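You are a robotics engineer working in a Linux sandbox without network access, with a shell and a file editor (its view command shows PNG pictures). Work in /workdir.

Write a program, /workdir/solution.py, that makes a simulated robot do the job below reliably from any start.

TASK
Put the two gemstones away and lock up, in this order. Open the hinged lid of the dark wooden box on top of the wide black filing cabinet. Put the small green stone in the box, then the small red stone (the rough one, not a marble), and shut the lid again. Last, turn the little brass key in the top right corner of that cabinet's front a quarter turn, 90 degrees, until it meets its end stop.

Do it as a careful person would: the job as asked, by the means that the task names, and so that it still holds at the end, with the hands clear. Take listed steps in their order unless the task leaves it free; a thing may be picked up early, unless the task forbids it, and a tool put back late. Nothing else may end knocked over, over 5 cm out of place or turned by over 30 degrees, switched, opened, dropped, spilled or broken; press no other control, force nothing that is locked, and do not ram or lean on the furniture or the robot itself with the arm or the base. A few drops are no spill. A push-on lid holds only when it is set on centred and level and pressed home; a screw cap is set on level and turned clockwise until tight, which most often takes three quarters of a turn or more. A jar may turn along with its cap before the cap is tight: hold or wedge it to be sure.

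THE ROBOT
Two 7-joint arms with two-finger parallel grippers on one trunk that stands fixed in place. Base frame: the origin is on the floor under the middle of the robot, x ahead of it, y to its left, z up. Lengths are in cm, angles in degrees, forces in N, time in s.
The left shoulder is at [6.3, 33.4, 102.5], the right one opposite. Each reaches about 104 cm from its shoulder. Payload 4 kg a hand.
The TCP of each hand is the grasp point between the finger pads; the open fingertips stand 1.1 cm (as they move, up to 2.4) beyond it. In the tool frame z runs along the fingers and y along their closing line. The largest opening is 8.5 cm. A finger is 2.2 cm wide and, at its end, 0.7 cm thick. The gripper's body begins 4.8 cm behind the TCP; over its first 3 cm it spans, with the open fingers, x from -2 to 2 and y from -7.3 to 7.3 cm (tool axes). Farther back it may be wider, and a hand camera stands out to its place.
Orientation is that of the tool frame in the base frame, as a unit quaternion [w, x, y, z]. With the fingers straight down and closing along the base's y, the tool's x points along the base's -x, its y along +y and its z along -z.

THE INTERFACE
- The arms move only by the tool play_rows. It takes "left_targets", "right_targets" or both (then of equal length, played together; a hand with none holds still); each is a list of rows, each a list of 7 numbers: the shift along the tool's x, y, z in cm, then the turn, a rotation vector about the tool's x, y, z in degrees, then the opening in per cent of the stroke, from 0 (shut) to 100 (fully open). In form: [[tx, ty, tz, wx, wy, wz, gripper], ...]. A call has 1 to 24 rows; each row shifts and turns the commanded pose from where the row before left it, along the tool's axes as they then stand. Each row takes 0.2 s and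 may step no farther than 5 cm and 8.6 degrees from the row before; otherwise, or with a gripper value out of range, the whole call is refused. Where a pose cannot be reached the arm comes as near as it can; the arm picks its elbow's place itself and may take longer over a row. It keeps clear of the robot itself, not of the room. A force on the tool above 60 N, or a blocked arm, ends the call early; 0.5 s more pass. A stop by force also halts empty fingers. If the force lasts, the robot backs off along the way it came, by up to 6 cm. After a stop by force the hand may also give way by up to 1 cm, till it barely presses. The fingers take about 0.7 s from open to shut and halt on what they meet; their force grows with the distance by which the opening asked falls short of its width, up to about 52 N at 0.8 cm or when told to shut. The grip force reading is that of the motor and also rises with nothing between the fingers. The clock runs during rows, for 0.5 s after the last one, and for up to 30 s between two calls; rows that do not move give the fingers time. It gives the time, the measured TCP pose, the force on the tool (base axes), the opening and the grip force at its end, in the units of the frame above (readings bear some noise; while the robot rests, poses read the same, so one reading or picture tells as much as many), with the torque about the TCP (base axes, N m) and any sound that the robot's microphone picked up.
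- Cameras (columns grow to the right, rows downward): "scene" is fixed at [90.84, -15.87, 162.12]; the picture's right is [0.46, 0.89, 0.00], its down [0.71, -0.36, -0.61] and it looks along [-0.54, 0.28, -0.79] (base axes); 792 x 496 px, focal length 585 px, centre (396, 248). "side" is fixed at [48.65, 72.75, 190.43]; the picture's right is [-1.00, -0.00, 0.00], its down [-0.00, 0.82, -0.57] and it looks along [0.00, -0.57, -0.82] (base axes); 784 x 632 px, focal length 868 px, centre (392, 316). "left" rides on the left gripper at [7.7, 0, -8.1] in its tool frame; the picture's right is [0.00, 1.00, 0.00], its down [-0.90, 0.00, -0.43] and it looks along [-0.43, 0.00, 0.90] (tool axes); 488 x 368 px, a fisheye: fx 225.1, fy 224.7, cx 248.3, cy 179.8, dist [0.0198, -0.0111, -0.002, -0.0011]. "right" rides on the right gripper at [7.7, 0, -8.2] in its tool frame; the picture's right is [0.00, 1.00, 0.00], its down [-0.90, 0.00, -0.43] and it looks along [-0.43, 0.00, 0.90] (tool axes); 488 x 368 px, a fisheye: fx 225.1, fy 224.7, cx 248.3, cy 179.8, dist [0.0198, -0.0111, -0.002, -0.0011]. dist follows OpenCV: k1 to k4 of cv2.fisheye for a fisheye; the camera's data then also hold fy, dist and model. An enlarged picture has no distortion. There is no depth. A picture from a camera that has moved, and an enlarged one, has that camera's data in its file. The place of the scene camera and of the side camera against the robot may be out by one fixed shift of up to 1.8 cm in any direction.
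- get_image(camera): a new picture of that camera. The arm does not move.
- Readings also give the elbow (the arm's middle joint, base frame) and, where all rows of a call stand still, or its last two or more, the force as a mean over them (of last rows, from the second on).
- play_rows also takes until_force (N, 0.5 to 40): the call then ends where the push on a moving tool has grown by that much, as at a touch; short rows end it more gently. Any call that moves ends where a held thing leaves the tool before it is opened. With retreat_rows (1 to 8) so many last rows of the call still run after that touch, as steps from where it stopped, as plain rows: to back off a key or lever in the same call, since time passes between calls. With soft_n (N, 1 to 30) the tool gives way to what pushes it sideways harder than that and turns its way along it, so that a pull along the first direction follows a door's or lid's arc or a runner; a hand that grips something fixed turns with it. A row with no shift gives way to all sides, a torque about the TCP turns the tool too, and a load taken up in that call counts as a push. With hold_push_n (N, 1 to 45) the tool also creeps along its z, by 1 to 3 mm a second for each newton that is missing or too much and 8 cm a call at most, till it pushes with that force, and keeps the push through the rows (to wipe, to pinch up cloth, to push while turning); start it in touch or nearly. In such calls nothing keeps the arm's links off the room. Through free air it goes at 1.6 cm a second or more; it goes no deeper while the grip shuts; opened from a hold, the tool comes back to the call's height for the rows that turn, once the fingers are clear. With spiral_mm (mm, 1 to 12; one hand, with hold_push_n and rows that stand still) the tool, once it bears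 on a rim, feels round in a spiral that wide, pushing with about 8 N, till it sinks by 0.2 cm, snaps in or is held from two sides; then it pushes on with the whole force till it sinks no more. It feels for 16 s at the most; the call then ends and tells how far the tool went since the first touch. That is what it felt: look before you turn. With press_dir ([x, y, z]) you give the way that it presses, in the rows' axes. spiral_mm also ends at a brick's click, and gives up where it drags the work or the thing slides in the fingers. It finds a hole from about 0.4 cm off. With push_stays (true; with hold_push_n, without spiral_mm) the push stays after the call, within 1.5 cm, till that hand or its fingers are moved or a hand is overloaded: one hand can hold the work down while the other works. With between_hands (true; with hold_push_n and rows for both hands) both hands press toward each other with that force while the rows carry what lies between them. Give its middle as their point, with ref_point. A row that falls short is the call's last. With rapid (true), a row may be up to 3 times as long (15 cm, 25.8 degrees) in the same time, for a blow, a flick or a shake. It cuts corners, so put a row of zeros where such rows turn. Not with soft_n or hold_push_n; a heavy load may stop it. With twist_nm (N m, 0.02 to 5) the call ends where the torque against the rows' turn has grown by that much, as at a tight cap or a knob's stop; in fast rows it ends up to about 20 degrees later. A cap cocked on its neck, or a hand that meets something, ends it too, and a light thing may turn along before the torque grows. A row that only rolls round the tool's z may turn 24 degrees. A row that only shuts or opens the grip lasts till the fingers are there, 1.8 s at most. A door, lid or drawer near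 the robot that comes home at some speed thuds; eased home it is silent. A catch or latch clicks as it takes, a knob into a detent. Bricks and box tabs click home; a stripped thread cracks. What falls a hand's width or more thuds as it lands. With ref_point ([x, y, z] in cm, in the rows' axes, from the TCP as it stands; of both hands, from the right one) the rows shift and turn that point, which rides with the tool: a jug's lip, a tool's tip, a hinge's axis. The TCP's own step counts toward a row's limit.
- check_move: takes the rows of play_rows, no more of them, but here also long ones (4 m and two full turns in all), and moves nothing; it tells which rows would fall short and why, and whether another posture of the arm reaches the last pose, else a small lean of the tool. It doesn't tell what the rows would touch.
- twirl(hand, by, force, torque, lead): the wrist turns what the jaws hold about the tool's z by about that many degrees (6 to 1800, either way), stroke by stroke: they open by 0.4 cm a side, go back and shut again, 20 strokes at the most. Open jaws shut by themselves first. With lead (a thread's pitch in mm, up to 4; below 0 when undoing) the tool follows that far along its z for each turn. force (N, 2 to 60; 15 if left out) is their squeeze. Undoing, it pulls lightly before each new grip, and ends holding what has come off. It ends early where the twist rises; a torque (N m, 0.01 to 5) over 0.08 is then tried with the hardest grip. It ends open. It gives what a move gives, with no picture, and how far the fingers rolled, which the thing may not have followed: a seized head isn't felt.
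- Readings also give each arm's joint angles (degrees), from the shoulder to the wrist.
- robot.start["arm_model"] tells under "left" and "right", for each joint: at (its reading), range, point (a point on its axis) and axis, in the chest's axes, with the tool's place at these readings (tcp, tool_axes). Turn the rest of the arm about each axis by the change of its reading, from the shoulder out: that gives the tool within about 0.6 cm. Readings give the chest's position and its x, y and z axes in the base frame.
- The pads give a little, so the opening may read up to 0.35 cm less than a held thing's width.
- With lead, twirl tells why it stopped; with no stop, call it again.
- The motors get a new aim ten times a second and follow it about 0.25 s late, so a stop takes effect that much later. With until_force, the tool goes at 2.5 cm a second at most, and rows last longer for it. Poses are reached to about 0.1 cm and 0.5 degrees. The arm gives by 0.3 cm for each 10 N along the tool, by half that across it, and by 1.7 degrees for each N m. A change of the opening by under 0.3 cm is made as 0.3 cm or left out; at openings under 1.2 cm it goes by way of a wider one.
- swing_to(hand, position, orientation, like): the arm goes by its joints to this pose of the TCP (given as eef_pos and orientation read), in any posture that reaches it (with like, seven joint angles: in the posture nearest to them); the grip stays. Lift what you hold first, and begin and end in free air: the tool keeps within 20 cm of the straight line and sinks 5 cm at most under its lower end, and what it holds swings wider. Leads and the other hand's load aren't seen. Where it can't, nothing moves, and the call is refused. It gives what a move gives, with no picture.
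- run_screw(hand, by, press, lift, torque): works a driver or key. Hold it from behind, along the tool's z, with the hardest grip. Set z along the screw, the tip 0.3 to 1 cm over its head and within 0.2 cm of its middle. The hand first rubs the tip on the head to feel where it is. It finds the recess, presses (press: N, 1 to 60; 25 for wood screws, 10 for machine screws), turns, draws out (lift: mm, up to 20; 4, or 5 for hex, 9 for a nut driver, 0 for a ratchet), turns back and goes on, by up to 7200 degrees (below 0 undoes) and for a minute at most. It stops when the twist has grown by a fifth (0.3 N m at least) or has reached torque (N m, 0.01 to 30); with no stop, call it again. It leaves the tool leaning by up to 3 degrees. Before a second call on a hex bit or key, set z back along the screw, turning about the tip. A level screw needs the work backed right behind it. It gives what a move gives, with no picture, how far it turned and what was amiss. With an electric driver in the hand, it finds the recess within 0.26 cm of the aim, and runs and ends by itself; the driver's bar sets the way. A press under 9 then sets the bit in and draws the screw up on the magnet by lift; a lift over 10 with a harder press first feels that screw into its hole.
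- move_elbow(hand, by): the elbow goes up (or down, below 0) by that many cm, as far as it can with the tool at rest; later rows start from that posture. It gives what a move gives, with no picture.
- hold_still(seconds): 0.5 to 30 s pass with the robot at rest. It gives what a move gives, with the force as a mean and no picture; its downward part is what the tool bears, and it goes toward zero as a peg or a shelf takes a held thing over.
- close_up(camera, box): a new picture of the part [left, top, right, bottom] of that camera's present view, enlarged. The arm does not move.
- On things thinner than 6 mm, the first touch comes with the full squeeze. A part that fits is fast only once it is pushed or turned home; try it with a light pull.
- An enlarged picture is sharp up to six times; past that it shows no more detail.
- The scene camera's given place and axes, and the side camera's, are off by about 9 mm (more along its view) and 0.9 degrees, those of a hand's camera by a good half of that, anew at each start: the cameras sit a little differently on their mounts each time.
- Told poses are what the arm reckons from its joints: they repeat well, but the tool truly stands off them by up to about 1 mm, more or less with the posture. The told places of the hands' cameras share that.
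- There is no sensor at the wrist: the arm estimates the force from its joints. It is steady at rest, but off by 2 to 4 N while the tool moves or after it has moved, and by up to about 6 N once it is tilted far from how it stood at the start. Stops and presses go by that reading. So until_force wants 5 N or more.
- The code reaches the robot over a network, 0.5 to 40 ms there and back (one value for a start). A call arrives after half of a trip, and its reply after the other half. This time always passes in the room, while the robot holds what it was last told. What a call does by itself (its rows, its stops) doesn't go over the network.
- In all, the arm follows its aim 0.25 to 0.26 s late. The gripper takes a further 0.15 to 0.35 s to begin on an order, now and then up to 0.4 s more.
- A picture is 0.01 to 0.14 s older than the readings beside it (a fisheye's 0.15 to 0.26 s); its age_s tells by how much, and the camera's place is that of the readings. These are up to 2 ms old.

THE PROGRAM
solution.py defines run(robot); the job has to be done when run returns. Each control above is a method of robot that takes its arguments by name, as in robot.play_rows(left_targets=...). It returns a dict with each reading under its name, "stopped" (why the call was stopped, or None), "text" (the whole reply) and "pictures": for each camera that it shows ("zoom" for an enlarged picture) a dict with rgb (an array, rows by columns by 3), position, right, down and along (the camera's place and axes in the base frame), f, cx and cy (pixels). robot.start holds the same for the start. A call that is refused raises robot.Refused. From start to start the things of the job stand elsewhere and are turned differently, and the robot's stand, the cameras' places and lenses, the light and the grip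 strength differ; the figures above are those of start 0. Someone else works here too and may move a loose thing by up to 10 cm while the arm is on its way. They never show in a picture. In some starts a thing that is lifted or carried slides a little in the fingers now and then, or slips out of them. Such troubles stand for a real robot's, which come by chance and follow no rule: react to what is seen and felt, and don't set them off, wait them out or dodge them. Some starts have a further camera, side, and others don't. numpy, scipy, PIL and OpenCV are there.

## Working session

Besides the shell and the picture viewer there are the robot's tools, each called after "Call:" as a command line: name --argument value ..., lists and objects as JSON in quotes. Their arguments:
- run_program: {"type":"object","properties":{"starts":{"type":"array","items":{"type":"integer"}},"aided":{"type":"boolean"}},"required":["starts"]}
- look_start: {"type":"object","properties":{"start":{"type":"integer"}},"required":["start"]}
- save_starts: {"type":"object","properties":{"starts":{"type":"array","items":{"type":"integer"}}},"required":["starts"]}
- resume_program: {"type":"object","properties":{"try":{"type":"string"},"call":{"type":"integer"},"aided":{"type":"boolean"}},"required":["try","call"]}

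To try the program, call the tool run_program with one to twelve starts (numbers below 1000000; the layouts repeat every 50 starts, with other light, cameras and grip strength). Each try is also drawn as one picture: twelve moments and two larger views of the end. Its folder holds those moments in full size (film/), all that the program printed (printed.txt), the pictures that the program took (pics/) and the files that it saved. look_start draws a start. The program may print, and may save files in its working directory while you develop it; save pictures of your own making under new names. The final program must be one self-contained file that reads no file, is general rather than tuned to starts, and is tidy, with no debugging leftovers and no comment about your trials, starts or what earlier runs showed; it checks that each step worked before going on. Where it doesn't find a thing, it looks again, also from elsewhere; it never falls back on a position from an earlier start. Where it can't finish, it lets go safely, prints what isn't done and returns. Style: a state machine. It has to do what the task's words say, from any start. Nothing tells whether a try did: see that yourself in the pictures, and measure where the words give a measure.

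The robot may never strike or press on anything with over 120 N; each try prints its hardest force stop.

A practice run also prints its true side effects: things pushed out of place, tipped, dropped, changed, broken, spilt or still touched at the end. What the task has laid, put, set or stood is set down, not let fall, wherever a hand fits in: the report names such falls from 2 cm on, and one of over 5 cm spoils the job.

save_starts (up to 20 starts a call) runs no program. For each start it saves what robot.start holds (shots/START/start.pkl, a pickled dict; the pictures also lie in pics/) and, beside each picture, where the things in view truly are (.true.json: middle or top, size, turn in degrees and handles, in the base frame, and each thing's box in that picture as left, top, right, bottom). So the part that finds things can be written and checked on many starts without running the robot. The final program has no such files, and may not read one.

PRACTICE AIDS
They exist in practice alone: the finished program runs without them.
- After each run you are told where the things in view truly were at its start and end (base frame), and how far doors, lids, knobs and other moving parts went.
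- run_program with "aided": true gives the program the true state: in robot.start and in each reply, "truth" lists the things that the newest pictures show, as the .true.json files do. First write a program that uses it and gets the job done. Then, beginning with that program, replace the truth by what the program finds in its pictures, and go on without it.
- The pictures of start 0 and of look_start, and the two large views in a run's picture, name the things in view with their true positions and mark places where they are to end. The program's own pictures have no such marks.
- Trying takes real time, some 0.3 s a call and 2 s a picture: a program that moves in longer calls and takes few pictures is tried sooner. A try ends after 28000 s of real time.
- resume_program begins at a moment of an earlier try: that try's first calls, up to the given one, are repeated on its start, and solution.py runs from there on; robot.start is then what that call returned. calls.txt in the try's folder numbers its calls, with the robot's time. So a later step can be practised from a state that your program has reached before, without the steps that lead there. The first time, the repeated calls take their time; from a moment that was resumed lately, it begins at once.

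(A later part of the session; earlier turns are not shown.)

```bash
    """A way to lay the held stone on a free spot of the top, if it can be within reach of all the arms."""
    x, y, heading = grid(np.arange(7, 30, 3.0), np.arange(7, 42, 3.0), np.arange(0, 360, 30.0))
    frames = scene.cabinet @ shift(np.stack([x, y, 0 * x + STONE_HEIGHT / 2], -1)) @ spin(Z, heading)
    paths = stand_off(frames @ np.linalg.inv(held), [8, 4, 0], Z)
    others = scene.solids(but=[stone.name], furniture=False) + scene.furniture()[1:]
    room = hand_clearance(paths[:, ::2], hand_balls(6.0), others).min(1)
    free = clearance(place_of(frames)[:, None] + np.outer([0, 8, 16], Z), 0.0, others)
    far = np.max([np.linalg.norm(place_of(frames) - each.chain.shoulder, axis=1) for each in arms], 0)
    costs = np.where(room > 1, 6 * shortage(free, 10) + 3 * shortage(room, 4) + far / 8, np.inf)
    return pick_path(arm, paths, costs, scene.solids())


def key_poses(''')
open('/workdir/src/20_planning.py','w').write(s)
s=open('/workdir/src/60_job.py').read()
s=s.replace("hold.eased(self.scene.box, target)","eased_swing(hold, self.scene.box, target)")
open('/workdir/src/60_job.py','w').write(s)
E
cat > src/90_dev.py <<'E'

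# ---- dev only
import pickle, time, traceback
np.set_printoptions(precision=2, suppress=True, linewidth=200)
class Spy:
    def __init__(s, robot):
        s.r=robot; s.start=robot.start; s.Refused=robot.Refused; s.truth={}; s.t=0; s.n=0; s.f=open('log.txt','w'); s.views=[]; s.take(robot.start)
    def take(s,r):
        for t in r.get('truth') or []: s.truth[t['name']]=t
    def log(s,*a): print(f'{s.t:6.1f} #{s.n}',*a,file=s.f,flush=True)
    def __getattr__(s,name):
        def call(**k):
            s.n+=1
            try: r=getattr(s.r,name)(**k)
            except s.Refused as e: s.log('  REFUSED',name,str(e)[:200]); raise
            s.take(r); s.t=r.get('time_s',s.t)
            h=k.get('hand') or ('left' if 'left_targets' in k else 'right')
            if name=='play_rows':
                rows=k[h+'_targets']; snd=[l for l in r['text'].split('\n') if 'sound' in l.lower() or 'heard' in l.lower()]
                s.log('  .rows',h[0],len(rows),f'g{rows[-1][-1]:.0f}','F',r[h+'_contact_force'],'T',r[h+'_wrist_torque'],'gap',r[h+'_finger_gap'],r[h+'_gripper_force'],r['stopped'] or '',*snd)
            if name=='swing_to': s.log('  .swing',h[0],np.array(k['position']).round(),'dq',int(np.abs(np.array(r[h+'_joint angles'])-k['like']).max()),r['stopped'] or '')
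            if name=='check_move' and 'every row' not in r['text']: s.log('  CHECK',r['text'][:400])
            return r
        return call
def _short(x):
    if isinstance(x,Plan): return f'Plan c{x.cost:.1f} gap{x.gap:.1f} {x.detail} q{x.joints.round()}'.replace('np.float64','').replace('np.int64','')
    if isinstance(x,Box):
        v=box_values(x); b=SPY.truth.get('keepsake box'); l=SPY.truth.get('keepsake box lid')
        return f'Box{v}'+(f" err{np.r_[v[:2]-b['centre'][:2],(v[2]+90-b['yaw']+180)%360-180,v[3]-(l['now'] if l else 0)]}" if b else '')
    if isinstance(x,(tuple,list)): return '('+', '.join(map(_short,x[:3]))+')'
    if isinstance(x,Column): return f'Col{x.foot}'
    if isinstance(x,np.ndarray): return str(x[:3,3] if x.shape==(4,4) else x)
    if isinstance(x,float): return f'{x:.2f}'
    return str(x)
CALLS=[]
def _wrap(name):
    f=globals()[name]
    def g(*a,**k):
        import copy
        keep=name[:4] in('find','fit_','meas','spot') and name!='spot_stone'
        if keep: CALLS.append((name,SPY.t,[[getattr(v,'idx',None) for v in x] if isinstance(x,list) and x and isinstance(x[0],View) else x.idx if isinstance(x,View) else _plain(x) for x in a],copy.deepcopy(SPY.truth)))
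        t=time.process_time(); r=f(*a,**k)
        who=a[0].side[0] if isinstance(a[0],Arm) else ''
        st=[x for x in a if isinstance(x,Stone)]; tr=st and SPY.truth.get({'green':'malachite stone','red':'jasper stone'}[st[0].name])
        SPY.log(' ',name,who,f'[{len(CALLS)-1}]' if keep else '',_short(r) if name!='plan_transit' else len(r),*( [st[0].name] if st else []),*(['true',tr['centre'],tr['yaw']] if tr and keep else []),f'{time.process_time()-t:.1f}s'); return r
    globals()[name]=g
def _plain(x):
    if isinstance(x,(Box,Stone,Scene,Column)): return (type(x).__name__,{k:_plain(v) for k,v in vars(x).items()})
    if isinstance(x,dict): return {k:_plain(v) for k,v in x.items()}
    if isinstance(x,list): return [_plain(v) for v in x]
    return x
for _n in 'calibrate find_cabinet find_box fit_box find_goblet find_dish find_stone find_stowed measure_stone spot_key fit_key plan_lid plan_pick plan_stow plan_lay plan_key plan_look plan_transit'.split(): _wrap(_n)
_vinit=View.__init__
def _vi(s,picture,*a,**k):
    _vinit(s,picture,*a,**k); s.idx=len(SPY.views); SPY.views.append((picture,a,k,SPY.t))
View.__init__=_vi
def _state(name):
    f=getattr(Job,name)
    def g(self):
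        SPY.log(name.upper())
        try: return f(self)
        except Trouble as e: SPY.log('TROUBLE',e); raise
    g.__name__=name; setattr(Job,name,g)
for _n in 'prepare survey inspect open_lid shut_lid fetch_stone stow_stone hand_over turn_key recover finish'.split():
    if hasattr(Job,_n): _state(_n)
def run(robot):
    global SPY
    SPY=Spy(robot)
    try: Job(SPY).run()
    except Exception: SPY.log(traceback.format_exc()); print(traceback.format_exc()[-600:])
    finally:
        for p,*_ in SPY.views: p['rgb']=cv2.imencode('.png',p['rgb'])[1] if p['rgb'].ndim==3 else p['rgb']
        pickle.dump((SPY.views,CALLS),open('views.pkl','wb'))
E
cat > tools/build.sh <<'E'
#!/bin/bash
cd /workdir
if [ "$1" = final ]; then cat src/[1-8]*.py > solution.py; else cat src/*.py > solution.py; fi
python3 -m py_compile solution.py && wc -l solution.py
E
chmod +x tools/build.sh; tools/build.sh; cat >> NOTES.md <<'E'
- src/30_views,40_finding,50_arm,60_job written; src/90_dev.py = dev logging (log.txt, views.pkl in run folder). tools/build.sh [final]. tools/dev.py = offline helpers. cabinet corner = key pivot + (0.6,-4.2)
E
```

```text
1783 solution.py
```

Call:
run_program --starts '[0,4]' --aided true

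```text
start 0: the program ran to its end; ended at 487 s after 312 calls; force stops 0; side effects: keepsake box was pushed out of place; picture: runs/009_start0/film.png
truly, at the start (base frame, cm): keepsake box lid middle [65.2, 1.2, 82.8], turned to -0.0 degrees (shut 0.0, open 100.0); malachite stone middle [61.2, 18.2, 72.9], turned -66.0 degrees; keepsake box middle [65.2, 1.2, 77.0], turned 13.0 degrees; jasper stone middle [74.3, 19.9, 72.9], turned 22.0 degrees; filing cabinet key middle [53.9, -8.5, 70.1], turned to -0.0 degrees (shut 0.0, open 90.0)
truly, at the end (base frame, cm): keepsake box lid middle [57.0, 10.3, 88.9], turned to 98.6 degrees (shut 0.0, open 100.0); malachite stone middle [60.4, 7.3, 73.7], turned -8.0 degrees; keepsake box middle [65.3, 7.7, 77.0], turned 73.0 degrees; jasper stone middle [62.9, 9.9, 73.6], turned -17.0 degrees; filing cabinet key middle [53.9, -8.5, 70.1], turned to 90.0 degrees (shut 0.0, open 90.0)
truly, parts that move: keepsake box lid turns from 0 (shut) to 100 (open) degrees: -0 at the start, -0 to 100 on the way, 98.6 at the end; filing cabinet key turns from 0 (shut) to 90 (open) degrees: -0 at the start, -0 to 90 on the way, 90 at the end; wide filing cabinet upper drawer slides from 0 (shut) to 496 (open) mm: 0 at the start, 0 to 0 on the way, 0 at the end; narrow filing cabinet top drawer slides from 0 (shut) to 368 (open) mm: 0 at the start, 0 to 0 on the way, 0 at the end
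fetch_stone: the stone is not in the fingers
shut_lid: the box is not where it was
shut_lid: the fingers missed the tab
inspect: the box is not where it was
inspect: the box is not where it was
inspect: the box is not where it was
Done.

start 4: the program ran to its end; ended at 136 s after 82 calls; force stops 0; side effects: none; picture: runs/009_start4/film.png
truly, at the start (base frame, cm): keepsake box lid middle [63.8, -11.7, 82.8], turned to -0.0 degrees (shut 0.0, open 100.0); malachite stone middle [71.2, 1.9, 72.9], turned -2.0 degrees; keepsake box middle [63.8, -11.7, 77.0], turned -81.0 degrees; jasper stone middle [76.7, 18.3, 72.9], turned 107.0 degrees; filing cabinet key middle [53.9, -13.5, 70.1], turned to -0.0 degrees (shut 0.0, open 90.0)
truly, at the end (base frame, cm): keepsake box lid middle [63.8, -11.7, 82.8], turned to -0.0 degrees (shut 0.0, open 100.0); malachite stone middle [71.2, 1.9, 72.9], turned -2.0 degrees; keepsake box middle [63.8, -11.7, 77.0], turned -81.0 degrees; jasper stone middle [76.7, 18.3, 72.9], turned 107.0 degrees; filing cabinet key middle [53.9, -13.5, 70.1], turned to -0.0 degrees (shut 0.0, open 90.0)
truly, parts that move: keepsake box lid turns from 0 (shut) to 100 (open) degrees: -0 at the start, -0 to -0 on the way, -0 at the end; filing cabinet key turns from 0 (shut) to 90 (open) degrees: -0 at the start, -0 to -0 on the way, -0 at the end; narrow filing cabinet top drawer slides from 0 (shut) to 368 (open) mm: 0 at the start, 0 to 0 on the way, 0 at the end; wide filing cabinet upper drawer slides from 0 (shut) to 496 (open) mm: 0 at the start, 0 to 0 on the way, 0 at the end
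open_lid: neither arm can get there
open_lid: neither arm can get there
survey: the box is not in sight
open_lid: neither arm can get there
open_lid: neither arm can get there
open_lid: neither arm can get there
Not done: the green stone is not in the box; the red stone is not in the box; the key is not turned
```

```bash
cd /workdir; wc -l src/*.py; ls runs; ls runs/009_start0 runs/009_start4
```

```text
  395 src/10_geometry.py
  387 src/20_planning.py
  196 src/30_views.py
  250 src/40_finding.py
  134 src/50_arm.py
  348 src/60_job.py
   73 src/90_dev.py
 1783 total
003_start4
004_start4
005_start16
005_start4
006_start1
007_start32
007_start5
008_start0
008_start103
008_start118
008_start132
008_start52
008_start64
008_start69
008_start78
009_start0
009_start4
mounts.pkl
runs/009_start0:
calls.txt
film
film.png
log.txt
pics
printed.txt
solution.py
views.pkl

runs/009_start4:
calls.txt
film
film.png
log.txt
pics
printed.txt
solution.py
views.pkl
```

```bash
cd /workdir; cat src/10_geometry.py src/20_planning.py
```

```text
"""Puts the two gemstones into the keepsake box, shuts its lid and turns the cabinet's key.

Lengths are in cm and angles in degrees; poses are 4 x 4 matrices in the base frame.
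The file has five parts: geometry, planning, vision, the arms, and the job's state machine.
"""
import functools
import itertools
from collections import Counter
from dataclasses import dataclass, field, replace

import cv2
import numpy as np
from scipy.optimize import least_squares
from scipy.spatial import cKDTree
from scipy.spatial.transform import Rotation

X, Y, Z = np.eye(3)

# Sizes of the things. Where they stand is always found in the pictures.
BOX_HALF, BOX_HEIGHT, BOX_WALL, BOX_FLOOR = 7.0, 10.0, 0.6, 0.75
HINGE = np.array([-7.0, 0.0, 10.1])                  # in the box's frame, whose x points to the tab
LID_MIDDLE, LID_HALF = np.array([7.0, 0.0, 0.7]), np.array([7.15, 7.15, 0.7])    # in the lid's frame
TAB_MIDDLE, TAB_HALF = np.array([14.7, 0.0, 0.4]), np.array([0.5, 1.5, 0.25])
CABINET_DEPTH, CABINET_WIDTH, CABINET_HEIGHT, TRAY_DEPTH = 61.5, 47.5, 72.0, 11.0
BOW_OUT, BOW_HALF = 2.0, np.array([1.1, 0.15, 1.1])
GOBLET_PROFILE = ((0.0, 2.0, 4.9), (2.0, 8.5, 3.0), (8.5, 11.0, 4.6), (11.0, 13.5, 6.1), (13.5, 17.2, 6.8))
DISH_RADIUS, DISH_HEIGHT = 3.7, 2.3
STONE_HEIGHT = 1.85

# The robot.
STROKE, PAD_HALF_WIDTH, PAD_THICKNESS, PAD_LENGTH = 8.52, 1.1, 0.65, 3.75
WRIST_BACK, WRIST_REACH = 31.0, 73.1


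class Trouble(Exception):
    """A step did not work out; the state machine decides what to do about it."""


# ---------------------------------------------------------------- geometry

def unit(v):
    return v / np.linalg.norm(v, axis=-1, keepdims=True)


def shift(offset):
    offset = np.asarray(offset, float)
    pose = np.tile(np.eye(4), offset.shape[:-1] + (1, 1))
    pose[..., :3, 3] = offset
    return pose


def spin(axis, degrees):
    vectors = np.radians(degrees)[..., None] * axis
    pose = shift(np.zeros(vectors.shape))
    pose[..., :3, :3] = Rotation.from_rotvec(vectors.reshape(-1, 3)).as_matrix().reshape(vectors.shape + (3,))
    return pose


def along(axis, lengths):
    return shift(np.asarray(lengths, float)[..., None] * axis)


def place_of(pose):
    return pose[..., :3, 3]


def apply(pose, points):
    """Carries points from the pose's own frame into the outer one."""
    points = np.asarray(points)
    if points.ndim == 1:
        return pose[..., :3, :3] @ points + place_of(pose)
    return points @ np.swapaxes(pose[..., :3, :3], -1, -2) + place_of(pose)[..., None, :]


def turn_between(a, b):
    """The rotation vector from pose a to pose b, in a's axes."""
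    return Rotation.from_matrix(a[:3, :3].T @ b[:3, :3]).as_rotvec(degrees=True)


def grid(*axes):
    return [values.ravel() for values in np.meshgrid(*axes, indexing="ij")]


def refine(rate, mean, spread, rounds, count, seed=0):
    """Seeks the least cost by sampling ever closer round the best samples; returns all of them, best first."""
    rng, mean = np.random.default_rng(seed), np.array(mean, float)
    samples, costs, scatter = mean[None], rate(mean[None]), np.diag(np.square(spread))
    for _ in range(rounds):
        new = rng.multivariate_normal(mean, scatter, count)
        samples, costs = np.concatenate([samples, new]), np.concatenate([costs, rate(new)])
        order = np.argsort(costs)
        samples, costs = samples[order], costs[order]
        elite = samples[:max(count // 8, 6)]
        mean, scatter = elite.mean(0), 0.25 * scatter + 1.1 * np.cov(elite.T)
    return samples, costs


def hand_down(heading, tilt):
    """Fingers down with the camera towards heading, then tipped towards it by tilt."""
    return spin(Z, heading) @ spin(Y, -np.asarray(tilt, float)) @ spin(X, 180.0)


def outside(excess):
    """Signed distance from how far a point exceeds a solid along each of its axes."""
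    return np.sqrt(sum(np.maximum(e, 0) ** 2 for e in excess)) + np.minimum(np.maximum.reduce(excess), 0)


@dataclass
class Block:
    frame: np.ndarray
    half: np.ndarray

    def local(self, points):
        return (points - place_of(self.frame)) @ self.frame[:3, :3]

    def corners(self):
        return apply(self.frame, np.stack(grid(*[(1, -1)] * 3), -1) * self.half)

    def distance(self, points):
        return outside(list(np.moveaxis(np.abs(self.local(points)) - self.half, -1, 0)))

    def hides(self, points, eye):
        """Whether the block lies between the eye and each point."""
        start = self.local(eye)
        span = self.local(points) - start + 1e-9
        low, high = (-self.half - start) / span, (self.half - start) / span
        enter, leave = np.minimum(low, high).max(-1), np.maximum(low, high).min(-1)
        return (enter < leave) & (enter < 1) & (leave > 0)

    def edges(self, eye, outline_only=False):
        """The edges that face the eye, by their ends in the block's own frame."""
        eye, found = self.local(eye), []
        for axis, first, second in itertools.product(range(3), (1, -1), (1, -1)):
            ends = np.roll([[1, first, second], [-1, first, second]], axis, axis=1) * self.half
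            facing = np.delete(np.sign(ends[0]) * eye > self.half, axis).sum()
            if facing == 1 or (facing == 2 and not outline_only):
                found.append(ends)
        return np.array(found).reshape(-1, 2, 3)

    def grown(self, margin):
        return Block(self.frame, self.half + margin)


class Walls(Block):
    """The four walls of an open box."""

    def distance(self, points):
        x, y, z = np.moveaxis(np.abs(self.local(points)) - self.half, -1, 0)
        ring = outside([x + 1.4, y + 1.4]) - 1.4
        return outside([np.abs(ring + BOX_WALL / 2) - BOX_WALL / 2, z])


@dataclass
class Column:
    foot: np.ndarray
    height: float
    radius: float

    def distance(self, points):
        x, y, z = np.moveaxis(points - self.foot, -1, 0)
        return outside([np.hypot(x, y) - self.radius, np.abs(z - self.height / 2) - self.height / 2])

    def hides(self, points, eye):
        low, high = (-0.9 * self.radius, -0.9 * self.radius, 0), (0.9 * self.radius, 0.9 * self.radius, self.height)
        return block_between(shift(self.foot), low, high).hides(points, eye)


class Cloud:
    """Balls of one size round a set of points."""

    def __init__(self, points, radius):
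        self.tree, self.radius = cKDTree(points), radius

    def distance(self, points):
        return np.minimum(self.tree.query(points, distance_upper_bound=self.radius + 12)[0], 99) - self.radius


def block_between(frame, low, high):
    low, high = np.array(low, float), np.array(high, float)
    return Block(frame @ shift((low + high) / 2), (high - low) / 2)


def clearance(centres, radii, solids):
    """The least distance between balls (on the last axis but one) and solids."""
    least = np.full(centres.shape[:-2], 99.0)
    for solid in solids:
        least = np.minimum(least, (solid.distance(centres) - radii).min(-1))
    return least


@dataclass
class Box:
    frame: np.ndarray       # on the cabinet's top under the box's middle, x towards the tab
    angle: float = 0.0      # of the lid

    def lid_frame(self, angle=None):
        return self.frame @ shift(HINGE) @ spin(Y, -np.asarray(self.angle if angle is None else angle, float))

    def lid(self):
        return Block(self.lid_frame() @ shift(LID_MIDDLE), LID_HALF)

    def tab(self):
        return Block(self.lid_frame() @ shift(TAB_MIDDLE), TAB_HALF)

    def body(self, kind=Block):
        return kind(self.frame @ along(Z, BOX_HEIGHT / 2), np.array([BOX_HALF, BOX_HALF, BOX_HEIGHT / 2]))

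    def walls(self):
        inner = BOX_HALF - BOX_WALL
        return [block_between(self.frame @ spin(Z, turn), (inner, -BOX_HALF, 0), (BOX_HALF, BOX_HALF, BOX_HEIGHT))
                for turn in (0.0, 90.0, 180.0, 270.0)]

    def holds(self, point):
        return np.abs(self.body().local(point)[:2]).max() < BOX_HALF - BOX_WALL


@dataclass
class Stone:
    name: str
    length: float
    width: float
    tint: tuple             # the redness at which its colour begins, and at which it is certain
    middle: np.ndarray = None
    heading: float = 0.0    # of its long side
    stowed: bool = False

    def frame(self):
        return shift(self.middle) @ spin(Z, self.heading)

    def solid(self):
        return Column(self.middle - Z * STONE_HEIGHT / 2, STONE_HEIGHT, self.length / 2)

    def breadth(self, heading):
        off = np.radians(heading - self.heading)
        return np.hypot(self.length * np.cos(off), self.width * np.sin(off))


@dataclass
class Scene:
    """What has been found so far."""
    cabinet: np.ndarray = None      # the top's front right corner, x to the back and y to the left
    box: Box = None
    stones: list = field(default_factory=list)
    clutter: dict = field(default_factory=dict)

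    def top(self):
        return self.cabinet[2, 3]

    def furniture(self):
        """The cabinet, and the space round it that the arms stay out of: the tray behind it, the marble
        run that overhangs it on the left, the shelves on the right, and its top till that has been seen."""
        if self.cabinet is None:
            return []
        zones = [((0, 0, -100), (CABINET_DEPTH, 120, 0)), ((CABINET_DEPTH - TRAY_DEPTH, -100, -100), (120, 120, 100)),
                 ((2, CABINET_WIDTH + 1.5, 0), (120, 120, 100)), ((28, -120, -100), (120, -45, 100))]
        zones += [] if self.box else [((-3, -3, 0), (120, 120, 27))]
        return [block_between(self.cabinet, *zone) for zone in zones] + [Column(apply(self.cabinet, [27.5, 54.5, 27]), 40, 15)]

    def solids(self, but=(), lid=True, furniture=True):
        found = list(itertools.chain(*self.clutter.values())) + (self.furniture() if furniture else [])
        if self.box:
            found += [self.box.body(Walls)] + ([self.box.lid(), self.box.tab()] if lid else [])
        return found + [s.solid() for s in self.stones if s.middle is not None and s.name not in but]

    def screens(self):
        """What may stand in a camera's way."""
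        return self.clutter.get("goblet", []) + (self.box.walls() + [self.box.lid()] if self.box else [])


def link_angle(gap):
    return np.arcsin((gap / 2 - 0.57) / 5.75)


def fingertip(gap):
    """How far the fingertips stand beyond the TCP at this opening."""
    return 5.75 * np.cos(link_angle(gap)) - 3.3


@functools.lru_cache(maxsize=None)
def hand_balls(gap, fingers=True):
    """The hand as balls in the tool's frame: (centres, radii)."""
    y, tip, swing = gap / 2, fingertip(gap), 0.7 - link_angle(gap)
    knuckle = (3.06 + 3.15 * np.cos(swing) + 0.37 * np.sin(swing), 3.15 * np.sin(swing) - 0.37 * np.cos(swing) - 8.35)
    outer, inner, root = np.array([(y + 2.8, tip - 5.15), (y + 0.85, tip - 4.55), (1.32, -7.9)])
    fork = 0.62 * inner + 0.38 * root
    mirrored = [(0.15, inner, outer, 0.6), (0.75, outer, knuckle, 0.62), (0.0, knuckle, (3.06, -8.35), 0.8),
                (0.75, inner, fork, 0.62), (1.25, fork, root, 0.65),
                (0.0, (1.2, -6.2), (3.0, -8.7), 1.25), (1.9, (1.9, -11.4), (1.9, -11.4), 1.2)]
    if fingers:
        mirrored += [(0.8, (y + 0.33, tip - 0.33), (y + 0.33, tip - PAD_LENGTH), 0.36),
                     (0.0, (y + 0.7, tip - 1.3), (y + 0.7, tip - PAD_LENGTH), 0.7)]
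    rods = [((i * x, j * a[0], a[1]), (i * x, j * b[0], b[1]), r)
            for x, a, b, r in mirrored for i in ((1, -1) if x else (1,)) for j in (1, -1)]
    rods += [((-4.85, side, -8.9), (-4.85, side, -11.4), 0.8) for side in (0.8, -0.8)]
    rods += [((8.0, 0, -9.9), (8.0, 0, -9.9), 1.9), ((4.0, 0, -12.1), (6.5, 0, -10.8), 0.8),
             ((6.2, -3, -15.2), (6.2, 3, -15.2), 1.9), ((0, 0, -13.8), (0, 0, -18), 4.0),
             ((0, 0, -22), (0, 0, -26), 4.6)]
    centres, radii = [], []
    for a, b, r in rods:
        count = 1 + int(np.ceil(np.linalg.norm(np.subtract(a, b)) / max(1.3 * r, 0.9)))
        centres.extend(np.linspace(a, b, count))
        radii.extend([r] * count)
    return np.array(centres), np.array(radii)


def hand_clearance(poses, balls, solids):
    return clearance(apply(poses, balls[0]), balls[1], solids)


def pads(gap):
    """The two finger pads as blocks in the tool's frame."""
    half = np.array([PAD_HALF_WIDTH, PAD_THICKNESS / 2, PAD_LENGTH / 2])
    return [Block(shift([0, side * (gap / 2 + half[1]), fingertip(gap) - half[2]]), half) for side in (1, -1)]


class Chain:
    """The kinematics of one arm, for many postures at once."""

    def __init__(self, start, side):
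        model = start["arm_model"][side]
        chest = shift(start["chest position"])
        chest[:3, :3] = np.transpose(start["chest axes"])
        self.zero, self.limits = np.array(model["at"]), np.array(model["range"])
        self.points = apply(chest, np.array(model["point"]))
        self.axes = unit(np.array(model["axis"]) @ chest[:3, :3].T)
        self.crosses = np.array([np.cross(axis, np.eye(3)).T for axis in self.axes])
        self.tool = read_pose(start, side)
        self.shoulder = self.points[1]
        self.trunk = [block_between(chest, (-9, -48, -36), (16, 48, -28)), Column(apply(chest, [-6, 0, -30.]), 100, 6)]

    def forward(self, joints):
        """The tool's poses, and each joint's place and axis."""
        angles = np.radians(joints - self.zero)[..., None, None]
        steps = np.eye(3) + np.sin(angles) * self.crosses + (1 - np.cos(angles)) * (self.crosses @ self.crosses)
        pose = shift(np.zeros(joints.shape[:-1] + (3,)))
        places, axes = [], []
        for j, point in enumerate(self.points):
            places.append(apply(pose, point))
            axes.append(pose[..., :3, :3] @ self.axes[j])
            pose[..., :3, :3] = pose[..., :3, :3] @ steps[..., j, :, :]
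            pose[..., :3, 3] = places[-1] - pose[..., :3, :3] @ point
        return pose @ self.tool, np.stack(places, -2), np.stack(axes, -2)

    def inverse(self, poses, joints, rounds, pull=0.0):
        """Postures near the given ones that reach the poses, and what they miss by.

        With pull, the arm's spare freedom is used to centre its joints and raise its elbow.
        """
        for count in range(rounds + 1):
            tool, places, axes = self.forward(joints)
            twist = Rotation.from_matrix(poses[:, :3, :3] @ np.swapaxes(tool[:, :3, :3], 1, 2)).as_rotvec()
            error = np.concatenate([place_of(poses) - place_of(tool), 25 * twist], 1)
            if count == rounds:
                return joints, np.linalg.norm(error, axis=1)
            rates = np.concatenate([np.cross(axes, place_of(tool)[:, None] - places), 25 * axes], 2)
            wish = np.zeros_like(joints)
            if pull and count < rounds - 5:
                centred = (joints - self.limits.mean(1)) / (np.ptp(self.limits, axis=1) / 2)
                wish = -pull * centred ** 5
                wish[:, :3] += pull / 100 * np.cross(axes[:, :3], places[:, 3:4] - places[:, :3])[..., 2]
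            error = error - np.einsum("nj,njk->nk", wish, rates)
< truncated lines 362-529 >
...LID_MIDDLE), LID_HALF), [], []
    for pivot, bite in holds:
        pinch = Pinch(0.0, lean, (0, 1), pivot, bite)
        points = np.concatenate([apply(pad.frame, rim * pad.half) for pad in pads(pinch.gap())])
        poses, links = pinch.in_lid(pitches), hand_balls(round(pinch.openings()[0], 1), fingers=False)
        free.append(np.minimum(lid.distance(apply(poses, points)).min(1), hand_clearance(poses, links, [lid])) > 0.1)
        firmness.append(min(bite) + 0.1 * max(bite) + TAB_MIDDLE[0] + TAB_HALF[0] - pivot[0])
    blocked = np.cumsum(np.pad(~np.array(free), ((0, 0), (1, 0))), 1)
    found = []
    for i, j in itertools.product(range(len(pitches)), repeat=2):
        scores = np.where(blocked[:, max(i, j) + 1] == blocked[:, min(i, j)], firmness, 0)
        if scores.max() > 0:
            found.append((scores.max(), Pinch(0.0, lean, (pitches[i], pitches[j]), *holds[scores.argmax()])))
    return found


def tab_holds(swing):
    """All holds that suit a swing of the lid by this angle, each with its cost."""
    for roll, yaw in itertools.product((90.0, -90.0), (15, 30, 45, 58, 68, 76, 82, 86)):
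        for side in (1, -1):
            yield 1.0 + np.sin(np.radians(2 * yaw)) ** 2 + (yaw > 80), Fork(roll, side * yaw)
    for lean, roll in itertools.product((0, 10, -10, 19, -19, 26, -26, 32, -32), (0.0, 180.0)):
        for firmness, pinch in firmest_pinches(abs(lean)):
            pivoting = (pinch.pitches[1] - pinch.pitches[0]) / swing
            if -0.15 <= pivoting <= 1.4:
                cost = 12 * shortage(firmness, 0.8) ** 2 + (lean / 17) ** 2 + abs(pivoting)
                yield cost, replace(pinch, roll=roll, lean=lean)


def plan_lid(arm, scene, targets):
    """A hold that takes the lid to one of the target angles, each of which comes with a handicap."""
    box, solids, best = scene.box, scene.solids(lid=False), None
    for target, handicap in targets:
        if best and best.cost < handicap + 2:
            break
        costs, holds = zip(*tab_holds(target - box.angle))
        paths = np.array([swing_path(hold, box, target, 9) for hold in holds])
        costs = handicap + np.array(costs) + 8 * np.maximum(paths[:, :, 2, 2].max(1), 0)
        costs[arm.chain.stretch(paths).max(1) > 0] = np.inf
        to_lid = np.linalg.inv(box.lid_frame(np.linspace(box.angle, target, 9)))
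        for rank, i in enumerate(np.argsort(costs)):
            if rank > 400 or np.isinf(costs[i]):
                costs[i] = np.inf
                continue
            balls = hand_balls(round(holds[i].openings()[0], 1), fingers=False)
            room = hand_clearance(paths[i], balls, solids).min()
            off_lid = hand_clearance(to_lid @ paths[i, 2:-1], balls, [Block(shift(LID_MIDDLE), LID_HALF)]).min()
            off_box = hand_clearance(paths[i], hand_balls(round(holds[i].gap(), 1)), [box.body(Walls)]).min()
            costs[i] += 5 * shortage(room, 2.0) ** 2 + 2 * shortage(off_lid, 0.6) ** 2
            if room < 0.05 or off_lid < 0.05 or off_box < 0.05:
                costs[i] = np.inf
        plan = pick_path(arm, paths, costs, solids)
        if plan:
            hold = holds[plan.detail]
            best = cheapest([best, replace(plan, gap=hold.openings()[0], detail=(hold, target))])
    return best


def stone_grasps(stone, top, heading, tilt):
    """Tool poses that hold a lying stone, with the fingertips just off the cabinet's top."""
    tip = fingertip(stone.breadth(heading + 90))
    sine, cosine = np.sin(np.radians(tilt)), np.cos(np.radians(tilt))
    slide = np.clip(0.8 * np.tan(np.radians(tilt)), -0.6, 0.6)
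    depth = (stone.middle[2] - top - 0.3 - PAD_HALF_WIDTH * abs(sine) + slide * sine) / cosine
    return shift(stone.middle) @ hand_down(heading, tilt) @ shift(np.stack([slide, 0 * tip, depth - tip], -1))


def plan_pick(arm, scene, stone, near=None):
    """A way to a lying stone; with near, one that begins close to that pose."""
    heading, tilt, spare, upward = grid(stone.heading + np.arange(0, 360, 10), np.arange(-50, 51, 10), (2.2, 1.2), (0, 1))
    grasps = stone_grasps(stone, scene.top(), heading, tilt)
    way = unit(np.where(upward[:, None] > 0, Z, -grasps[:, :3, 2]))
    paths = stand_off(grasps, [9, 6, 3, 1.5, 0], way)
    breadth = stone.breadth(heading + 90)
    gaps = np.round((breadth + spare) * 2) / 2
    others = scene.solids(but=[stone.name], furniture=False) + scene.furniture()[1:]
    room, above = np.full(len(paths), -1.0), np.zeros(len(paths))
    for gap in np.unique(gaps):
        some = (gaps == gap) & (arm.chain.stretch(paths).max(1) < 0)
        room[some] = hand_clearance(paths[some], hand_balls(gap), others).min(1)
        above[some] = hand_clearance(grasps[some], hand_balls(gap, fingers=False), scene.furniture()[:1])
    askew = np.radians(heading - stone.heading)
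    costs = (1.2 * np.sin(2 * askew) ** 2 + 2 * (breadth - stone.width) + (tilt / 30) ** 2 + (2.2 - spare)
             + 6 * shortage(room, 2.0) ** 2 + 0.1 * upward)
    if near is not None:
        costs += Rotation.from_matrix(near[:3, :3].T @ grasps[:, :3, :3]).magnitude() * 2
    costs[(room < 0.25) | (above < 0.8)] = np.inf
    plan = pick_path(arm, paths, costs, scene.solids())
    return plan and replace(plan, gap=gaps[plan.detail], detail=(heading[plan.detail], tilt[plan.detail]))


def stone_sag(poses, stone, held):
    """How far a held stone reaches below its middle; held is its frame in the tool's."""
    upward = (poses @ held)[..., 2, :3]
    return np.linalg.norm(upward * [stone.length / 2, stone.width / 2, STONE_HEIGHT / 2], axis=-1)


def plan_stow(arm, scene, stone, held, gap):
    """A way into the box that brings the held stone as near to its floor as the hand fits."""
    box = scene.box
    floor = box.frame[2, 3] + BOX_FLOOR
    balls = hand_balls(gap + 0.8)
    inside = [s for s in scene.stones if s.name != stone.name and s.middle is not None and box.holds(s.middle)]
    outer = [solid for solid in scene.solids(but=[s.name for s in scene.stones]) if not isinstance(solid, Walls)]
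    outer = [solid for solid in outer if solid.distance(apply(box.frame, 14 * Z)) < 30]
    to_shoulder = arm.chain.shoulder - place_of(box.frame)
    away = np.degrees(np.arctan2(-to_shoulder[1], -to_shoulder[0]))

    def rate(values):
        x, y, lift, heading, tilt, lean, upward = values.T
        poses = hand_down(heading, tilt) @ spin(X, lean)
        middle = apply(box.frame, np.stack([x, y, 0 * x], -1).clip(-5, 5))
        middle[:, 2] = floor + stone_sag(poses, stone, held) + np.abs(lift)
        poses = shift(middle - apply(poses, place_of(held))) @ poses
        way = unit(upward.clip(0, 1)[:, None] * Z - (1 - upward.clip(0, 1))[:, None] * poses[:, :3, 2])
        paths = np.concatenate([stand_off(along(Z, 0.8) @ poses, [13.5, 9, 6, 3, 0], way), poses[:, None]], 1)
        carried = apply(paths, place_of(held))[..., None, :]
        walls = np.minimum(hand_clearance(paths, balls, [box.body(Walls)]),
                           clearance(carried, stone.length / 2 - 0.2, [box.body(Walls), box.lid()])).min(1)
        room = hand_clearance(paths[:, ::2], balls, outer).min(1)
        room = np.minimum(room, hand_clearance(poses, balls, [box.lid()]))
        tips = apply(poses, balls[0])[..., 2].min(1) - 0.36 - floor
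        stretch = arm.chain.stretch(paths).max(1)
        apart = np.min([np.linalg.norm((middle - s.middle)[:, :2], axis=1) for s in inside] or [np.hypot(x, y) * 1.3], 0)
        beside = hand_clearance(poses, balls, [s.solid() for s in inside])
        costs = (2.5 * np.abs(lift) + 5 * shortage(walls, 0.8) ** 2 + 5 * shortage(room, 1.2) ** 2
                 + 6 * shortage(tips, 0.3) * 0.3 + (4 if inside else 1.5) * shortage(apart, 4.0) + 0.5 * shortage(beside, 0.3).clip(0, 3)
                 + (tilt / 45) ** 2 + (lean / 30) ** 2 + np.maximum(stretch + 0.8, 0) + 5 * np.maximum(stretch, 0))
        return paths, costs, (walls > 0.25) & (room > 0.3) & (stretch < 0) & (np.abs(lift) < 4)

    facing = np.degrees(np.arctan2(box.frame[1, 0], box.frame[0, 0]))
    found = []
    for heading in facing + np.arange(45, 360, 90):
        off = np.radians(heading - away)
        mean = np.array([0, 0, 0.3, heading, 15 * np.cos(off), 15 * np.sin(off), 0.3])
        for effort in (1, 3):
            values, costs = refine(lambda values: rate(values)[1], mean, [2.5, 2.5, effort, 18, 18, 15, 0.4],
                                   rounds=6 + 3 * effort, count=110 * effort, seed=int(heading) % 360)
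            paths, costs, fits = rate(values[:60:4])
            found += [(paths[i], costs[i], abs(values[4 * i, 2])) for i in np.flatnonzero(fits)]
            if min((cost for _, cost, _ in found), default=99) < 5:
                break
    if not found:
        return None
    paths, costs, lifts = map(np.array, zip(*found))
    plan = pick_path(arm, paths, costs, scene.solids())
    return plan and replace(plan, gap=gap, detail=lifts[plan.detail])


def plan_lay(arm, scene, stone, held, arms):
    """A way to lay the held stone on a free spot of the top, if it can be within reach of all the arms."""
    x, y, heading = grid(np.arange(7, 30, 3.0), np.arange(7, 42, 3.0), np.arange(0, 360, 30.0))
    frames = scene.cabinet @ shift(np.stack([x, y, 0 * x + STONE_HEIGHT / 2], -1)) @ spin(Z, heading)
    paths = stand_off(frames @ np.linalg.inv(held), [8, 4, 0], Z)
    others = scene.solids(but=[stone.name], furniture=False) + scene.furniture()[1:]
    room = hand_clearance(paths[:, ::2], hand_balls(6.0), others).min(1)
    free = clearance(place_of(frames)[:, None] + np.outer([0, 8, 16], Z), 0.0, others)
    far = np.max([np.linalg.norm(place_of(frames) - each.chain.shoulder, axis=1) for each in arms], 0)
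    costs = np.where(room > 1, 6 * shortage(free, 10) + 3 * shortage(room, 4) + far / 8, np.inf)
    return pick_path(arm, paths, costs, scene.solids())


def key_poses(key, slope, roll, angles):
    """Tool poses that hold the key's bow while it turns; key is the bow's middle, x into the lock."""
    sine, cosine = np.sin(np.radians(slope)), np.cos(np.radians(slope))
    bite = 0.9
    back = bite * cosine + PAD_HALF_WIDTH * sine - 0.9
    return (key @ spin(X, angles) @ along(X, -max(back, 0)) @ hand_down(0.0, 90 - slope) @ spin(Z, roll)
            @ along(Z, bite - fingertip(0.3)))


def plan_key(arm, scene, key, begin):
    slopes, rolls = grid(np.arange(10, 91, 10), (0.0, 180.0))
    turns = [key_poses(key, slope, roll, np.linspace(begin, 98, 8)) for slope, roll in zip(slopes, rolls)]
    paths = np.array([np.concatenate([stand_off(t[0], [7, 3]), t, stand_off(t[-1], [3, 7])]) for t in turns])
    room = hand_clearance(paths, hand_balls(2.5, fingers=False), scene.solids() + arm.chain.trunk).min(1)
    costs = np.where(room > 0.4, (slopes / 70) ** 2 + 4 * shortage(room, 1.5) ** 2 + rolls / 180, np.inf)
    plan = pick_path(arm, paths, costs, scene.solids())
    return plan and replace(plan, gap=2.5, detail=(slopes[plan.detail], rolls[plan.detail]))


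def plan_look(arm, scene, points, distance, towards=Z, apart=()):
    """A pose from which the hand's camera sees most of the points from about this far and this side.

    It keeps away from the places in apart, from which pictures have been taken already.
    """
    rng, count, middle = np.random.default_rng(3), 2500, points.mean(0)
    ways = unit(unit(towards) + 0.33 * rng.standard_normal((count, 3)))
    eyes = middle + ways * distance * rng.uniform(0.8, 1.3, (count, 1))
    outward = np.degrees(np.arctan2(*(middle - arm.chain.shoulder)[1::-1]))
    poses = hand_down(outward + rng.uniform(-60, 60, count), rng.uniform(0, 75, count))
    poses = shift(eyes - apply(poses, apply(np.linalg.inv(arm.sight.tool), arm.sight.eye))) @ poses
    keep = arm.chain.stretch(poses) < -0.5
    if not keep.any():
        return None
    poses, eyes, ways = poses[keep], eyes[keep], ways[keep]
    seen = arm.sight.sees(apply(arm.sight.tool @ np.linalg.inv(poses), points))
    for screen in scene.screens():
        seen &= ~screen.hides(points, eyes[:, None])
    costs = 12 * (1 - seen.mean(1)) + 6 * (1 - ways @ unit(towards)) + np.linalg.norm(eyes - middle, axis=1) / distance * 2
    for eye in apart:
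        costs += 6 * shortage(np.linalg.norm(eyes - eye, axis=1), 22)
    best = np.argsort(costs)[:300]
    room = hand_clearance(poses[best], hand_balls(STROKE), scene.solids() + arm.chain.trunk)
    costs = np.where(room > 3, costs[best] + 3 * shortage(room, 8), np.inf)
    return pick_path(arm, poses[best, None], costs, scene.solids(), tries=90)


def plan_transit(arm, end, balls, solids, floor=None):
    """Postures to swing through to a posture, clear of the solids; with floor, low over that block if it can be."""
    chain, begin, ready, rng = arm.chain, arm.joints, arm.ready, np.random.default_rng(2)
    parts = np.linspace(0, 1, 12)[:, None]

    def rooms(joints):
        hand = hand_clearance(chain.forward(joints)[0], balls, solids)
        return np.minimum(hand, clearance(*chain.link_balls(joints), solids))

    def rate(routes):
        joints = routes[:, :-1, None] + parts * np.diff(routes, axis=1)[:, :, None]
        joints = joints.reshape(len(routes), -1, 7)
        tool = place_of(chain.forward(joints)[0])
        from_ends = [np.abs(joints - posture).max(-1) for posture in (begin, end)]
        wanted = np.minimum.reduce([np.full(joints.shape[:2], 2.5)] + [r + d / 8 for r, d in zip(at_ends, from_ends)])
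        lack = np.maximum(wanted - rooms(joints), 0).max(1)
        length = np.linalg.norm(np.diff(tool, axis=1), axis=-1).sum(1)
        cost = length / 10 + np.abs(np.diff(routes, axis=1)).max(-1).sum(1) / 60 + 8 * lack
        if floor:
            beyond = np.maximum(np.abs(floor.local(tool)[..., :2]) - floor.half[:2] + 4, 0).max(-1)
            cost += beyond.mean(1) + 0.1 * floor.distance(tool).max(1)
        return lack, cost

    at_ends = rooms(np.array([begin, end])) - 0.1
    mean, spread = np.linspace(begin, end, 4)[1:3], np.full((2, 7), 14.0)
    (lack,), (cost,) = rate(np.array([[begin, *mean, end]]))
    if lack == 0 and not floor:
        return [end]
    best = cost - 0.5, lack, []
    for count in range(12):
        vias = mean + spread * rng.standard_normal((36, 2, 7))
        if count == 0:
            homeward = np.array([1, 1, 1, 1, 0.5, 0.5, 0]) * (ready - mean)
            vias = 0.4 * vias + 0.6 * mean + rng.uniform(0, 1, (36, 1, 1)) * homeward
        vias = np.clip(vias, chain.limits[:, 0] + 10, chain.limits[:, 1] - 10)
        lack, cost = rate(np.concatenate([np.tile(begin, (36, 1, 1)), vias, np.tile(end, (36, 1, 1))], 1))
        elite = np.argsort(cost)[:6]
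        mean, spread = vias[elite].mean(0), 0.5 * spread + 0.5 * vias[elite].std(0)
        if cost[elite[0]] < best[0]:
            best = cost[elite[0]], lack[elite[0]], vias[elite[0]]
        if count >= 3 and best[1] < 0.3:
            break
    if best[1] > 1.5:
        raise Trouble("no clear way for the arm")
    return [*best[2], end]
```

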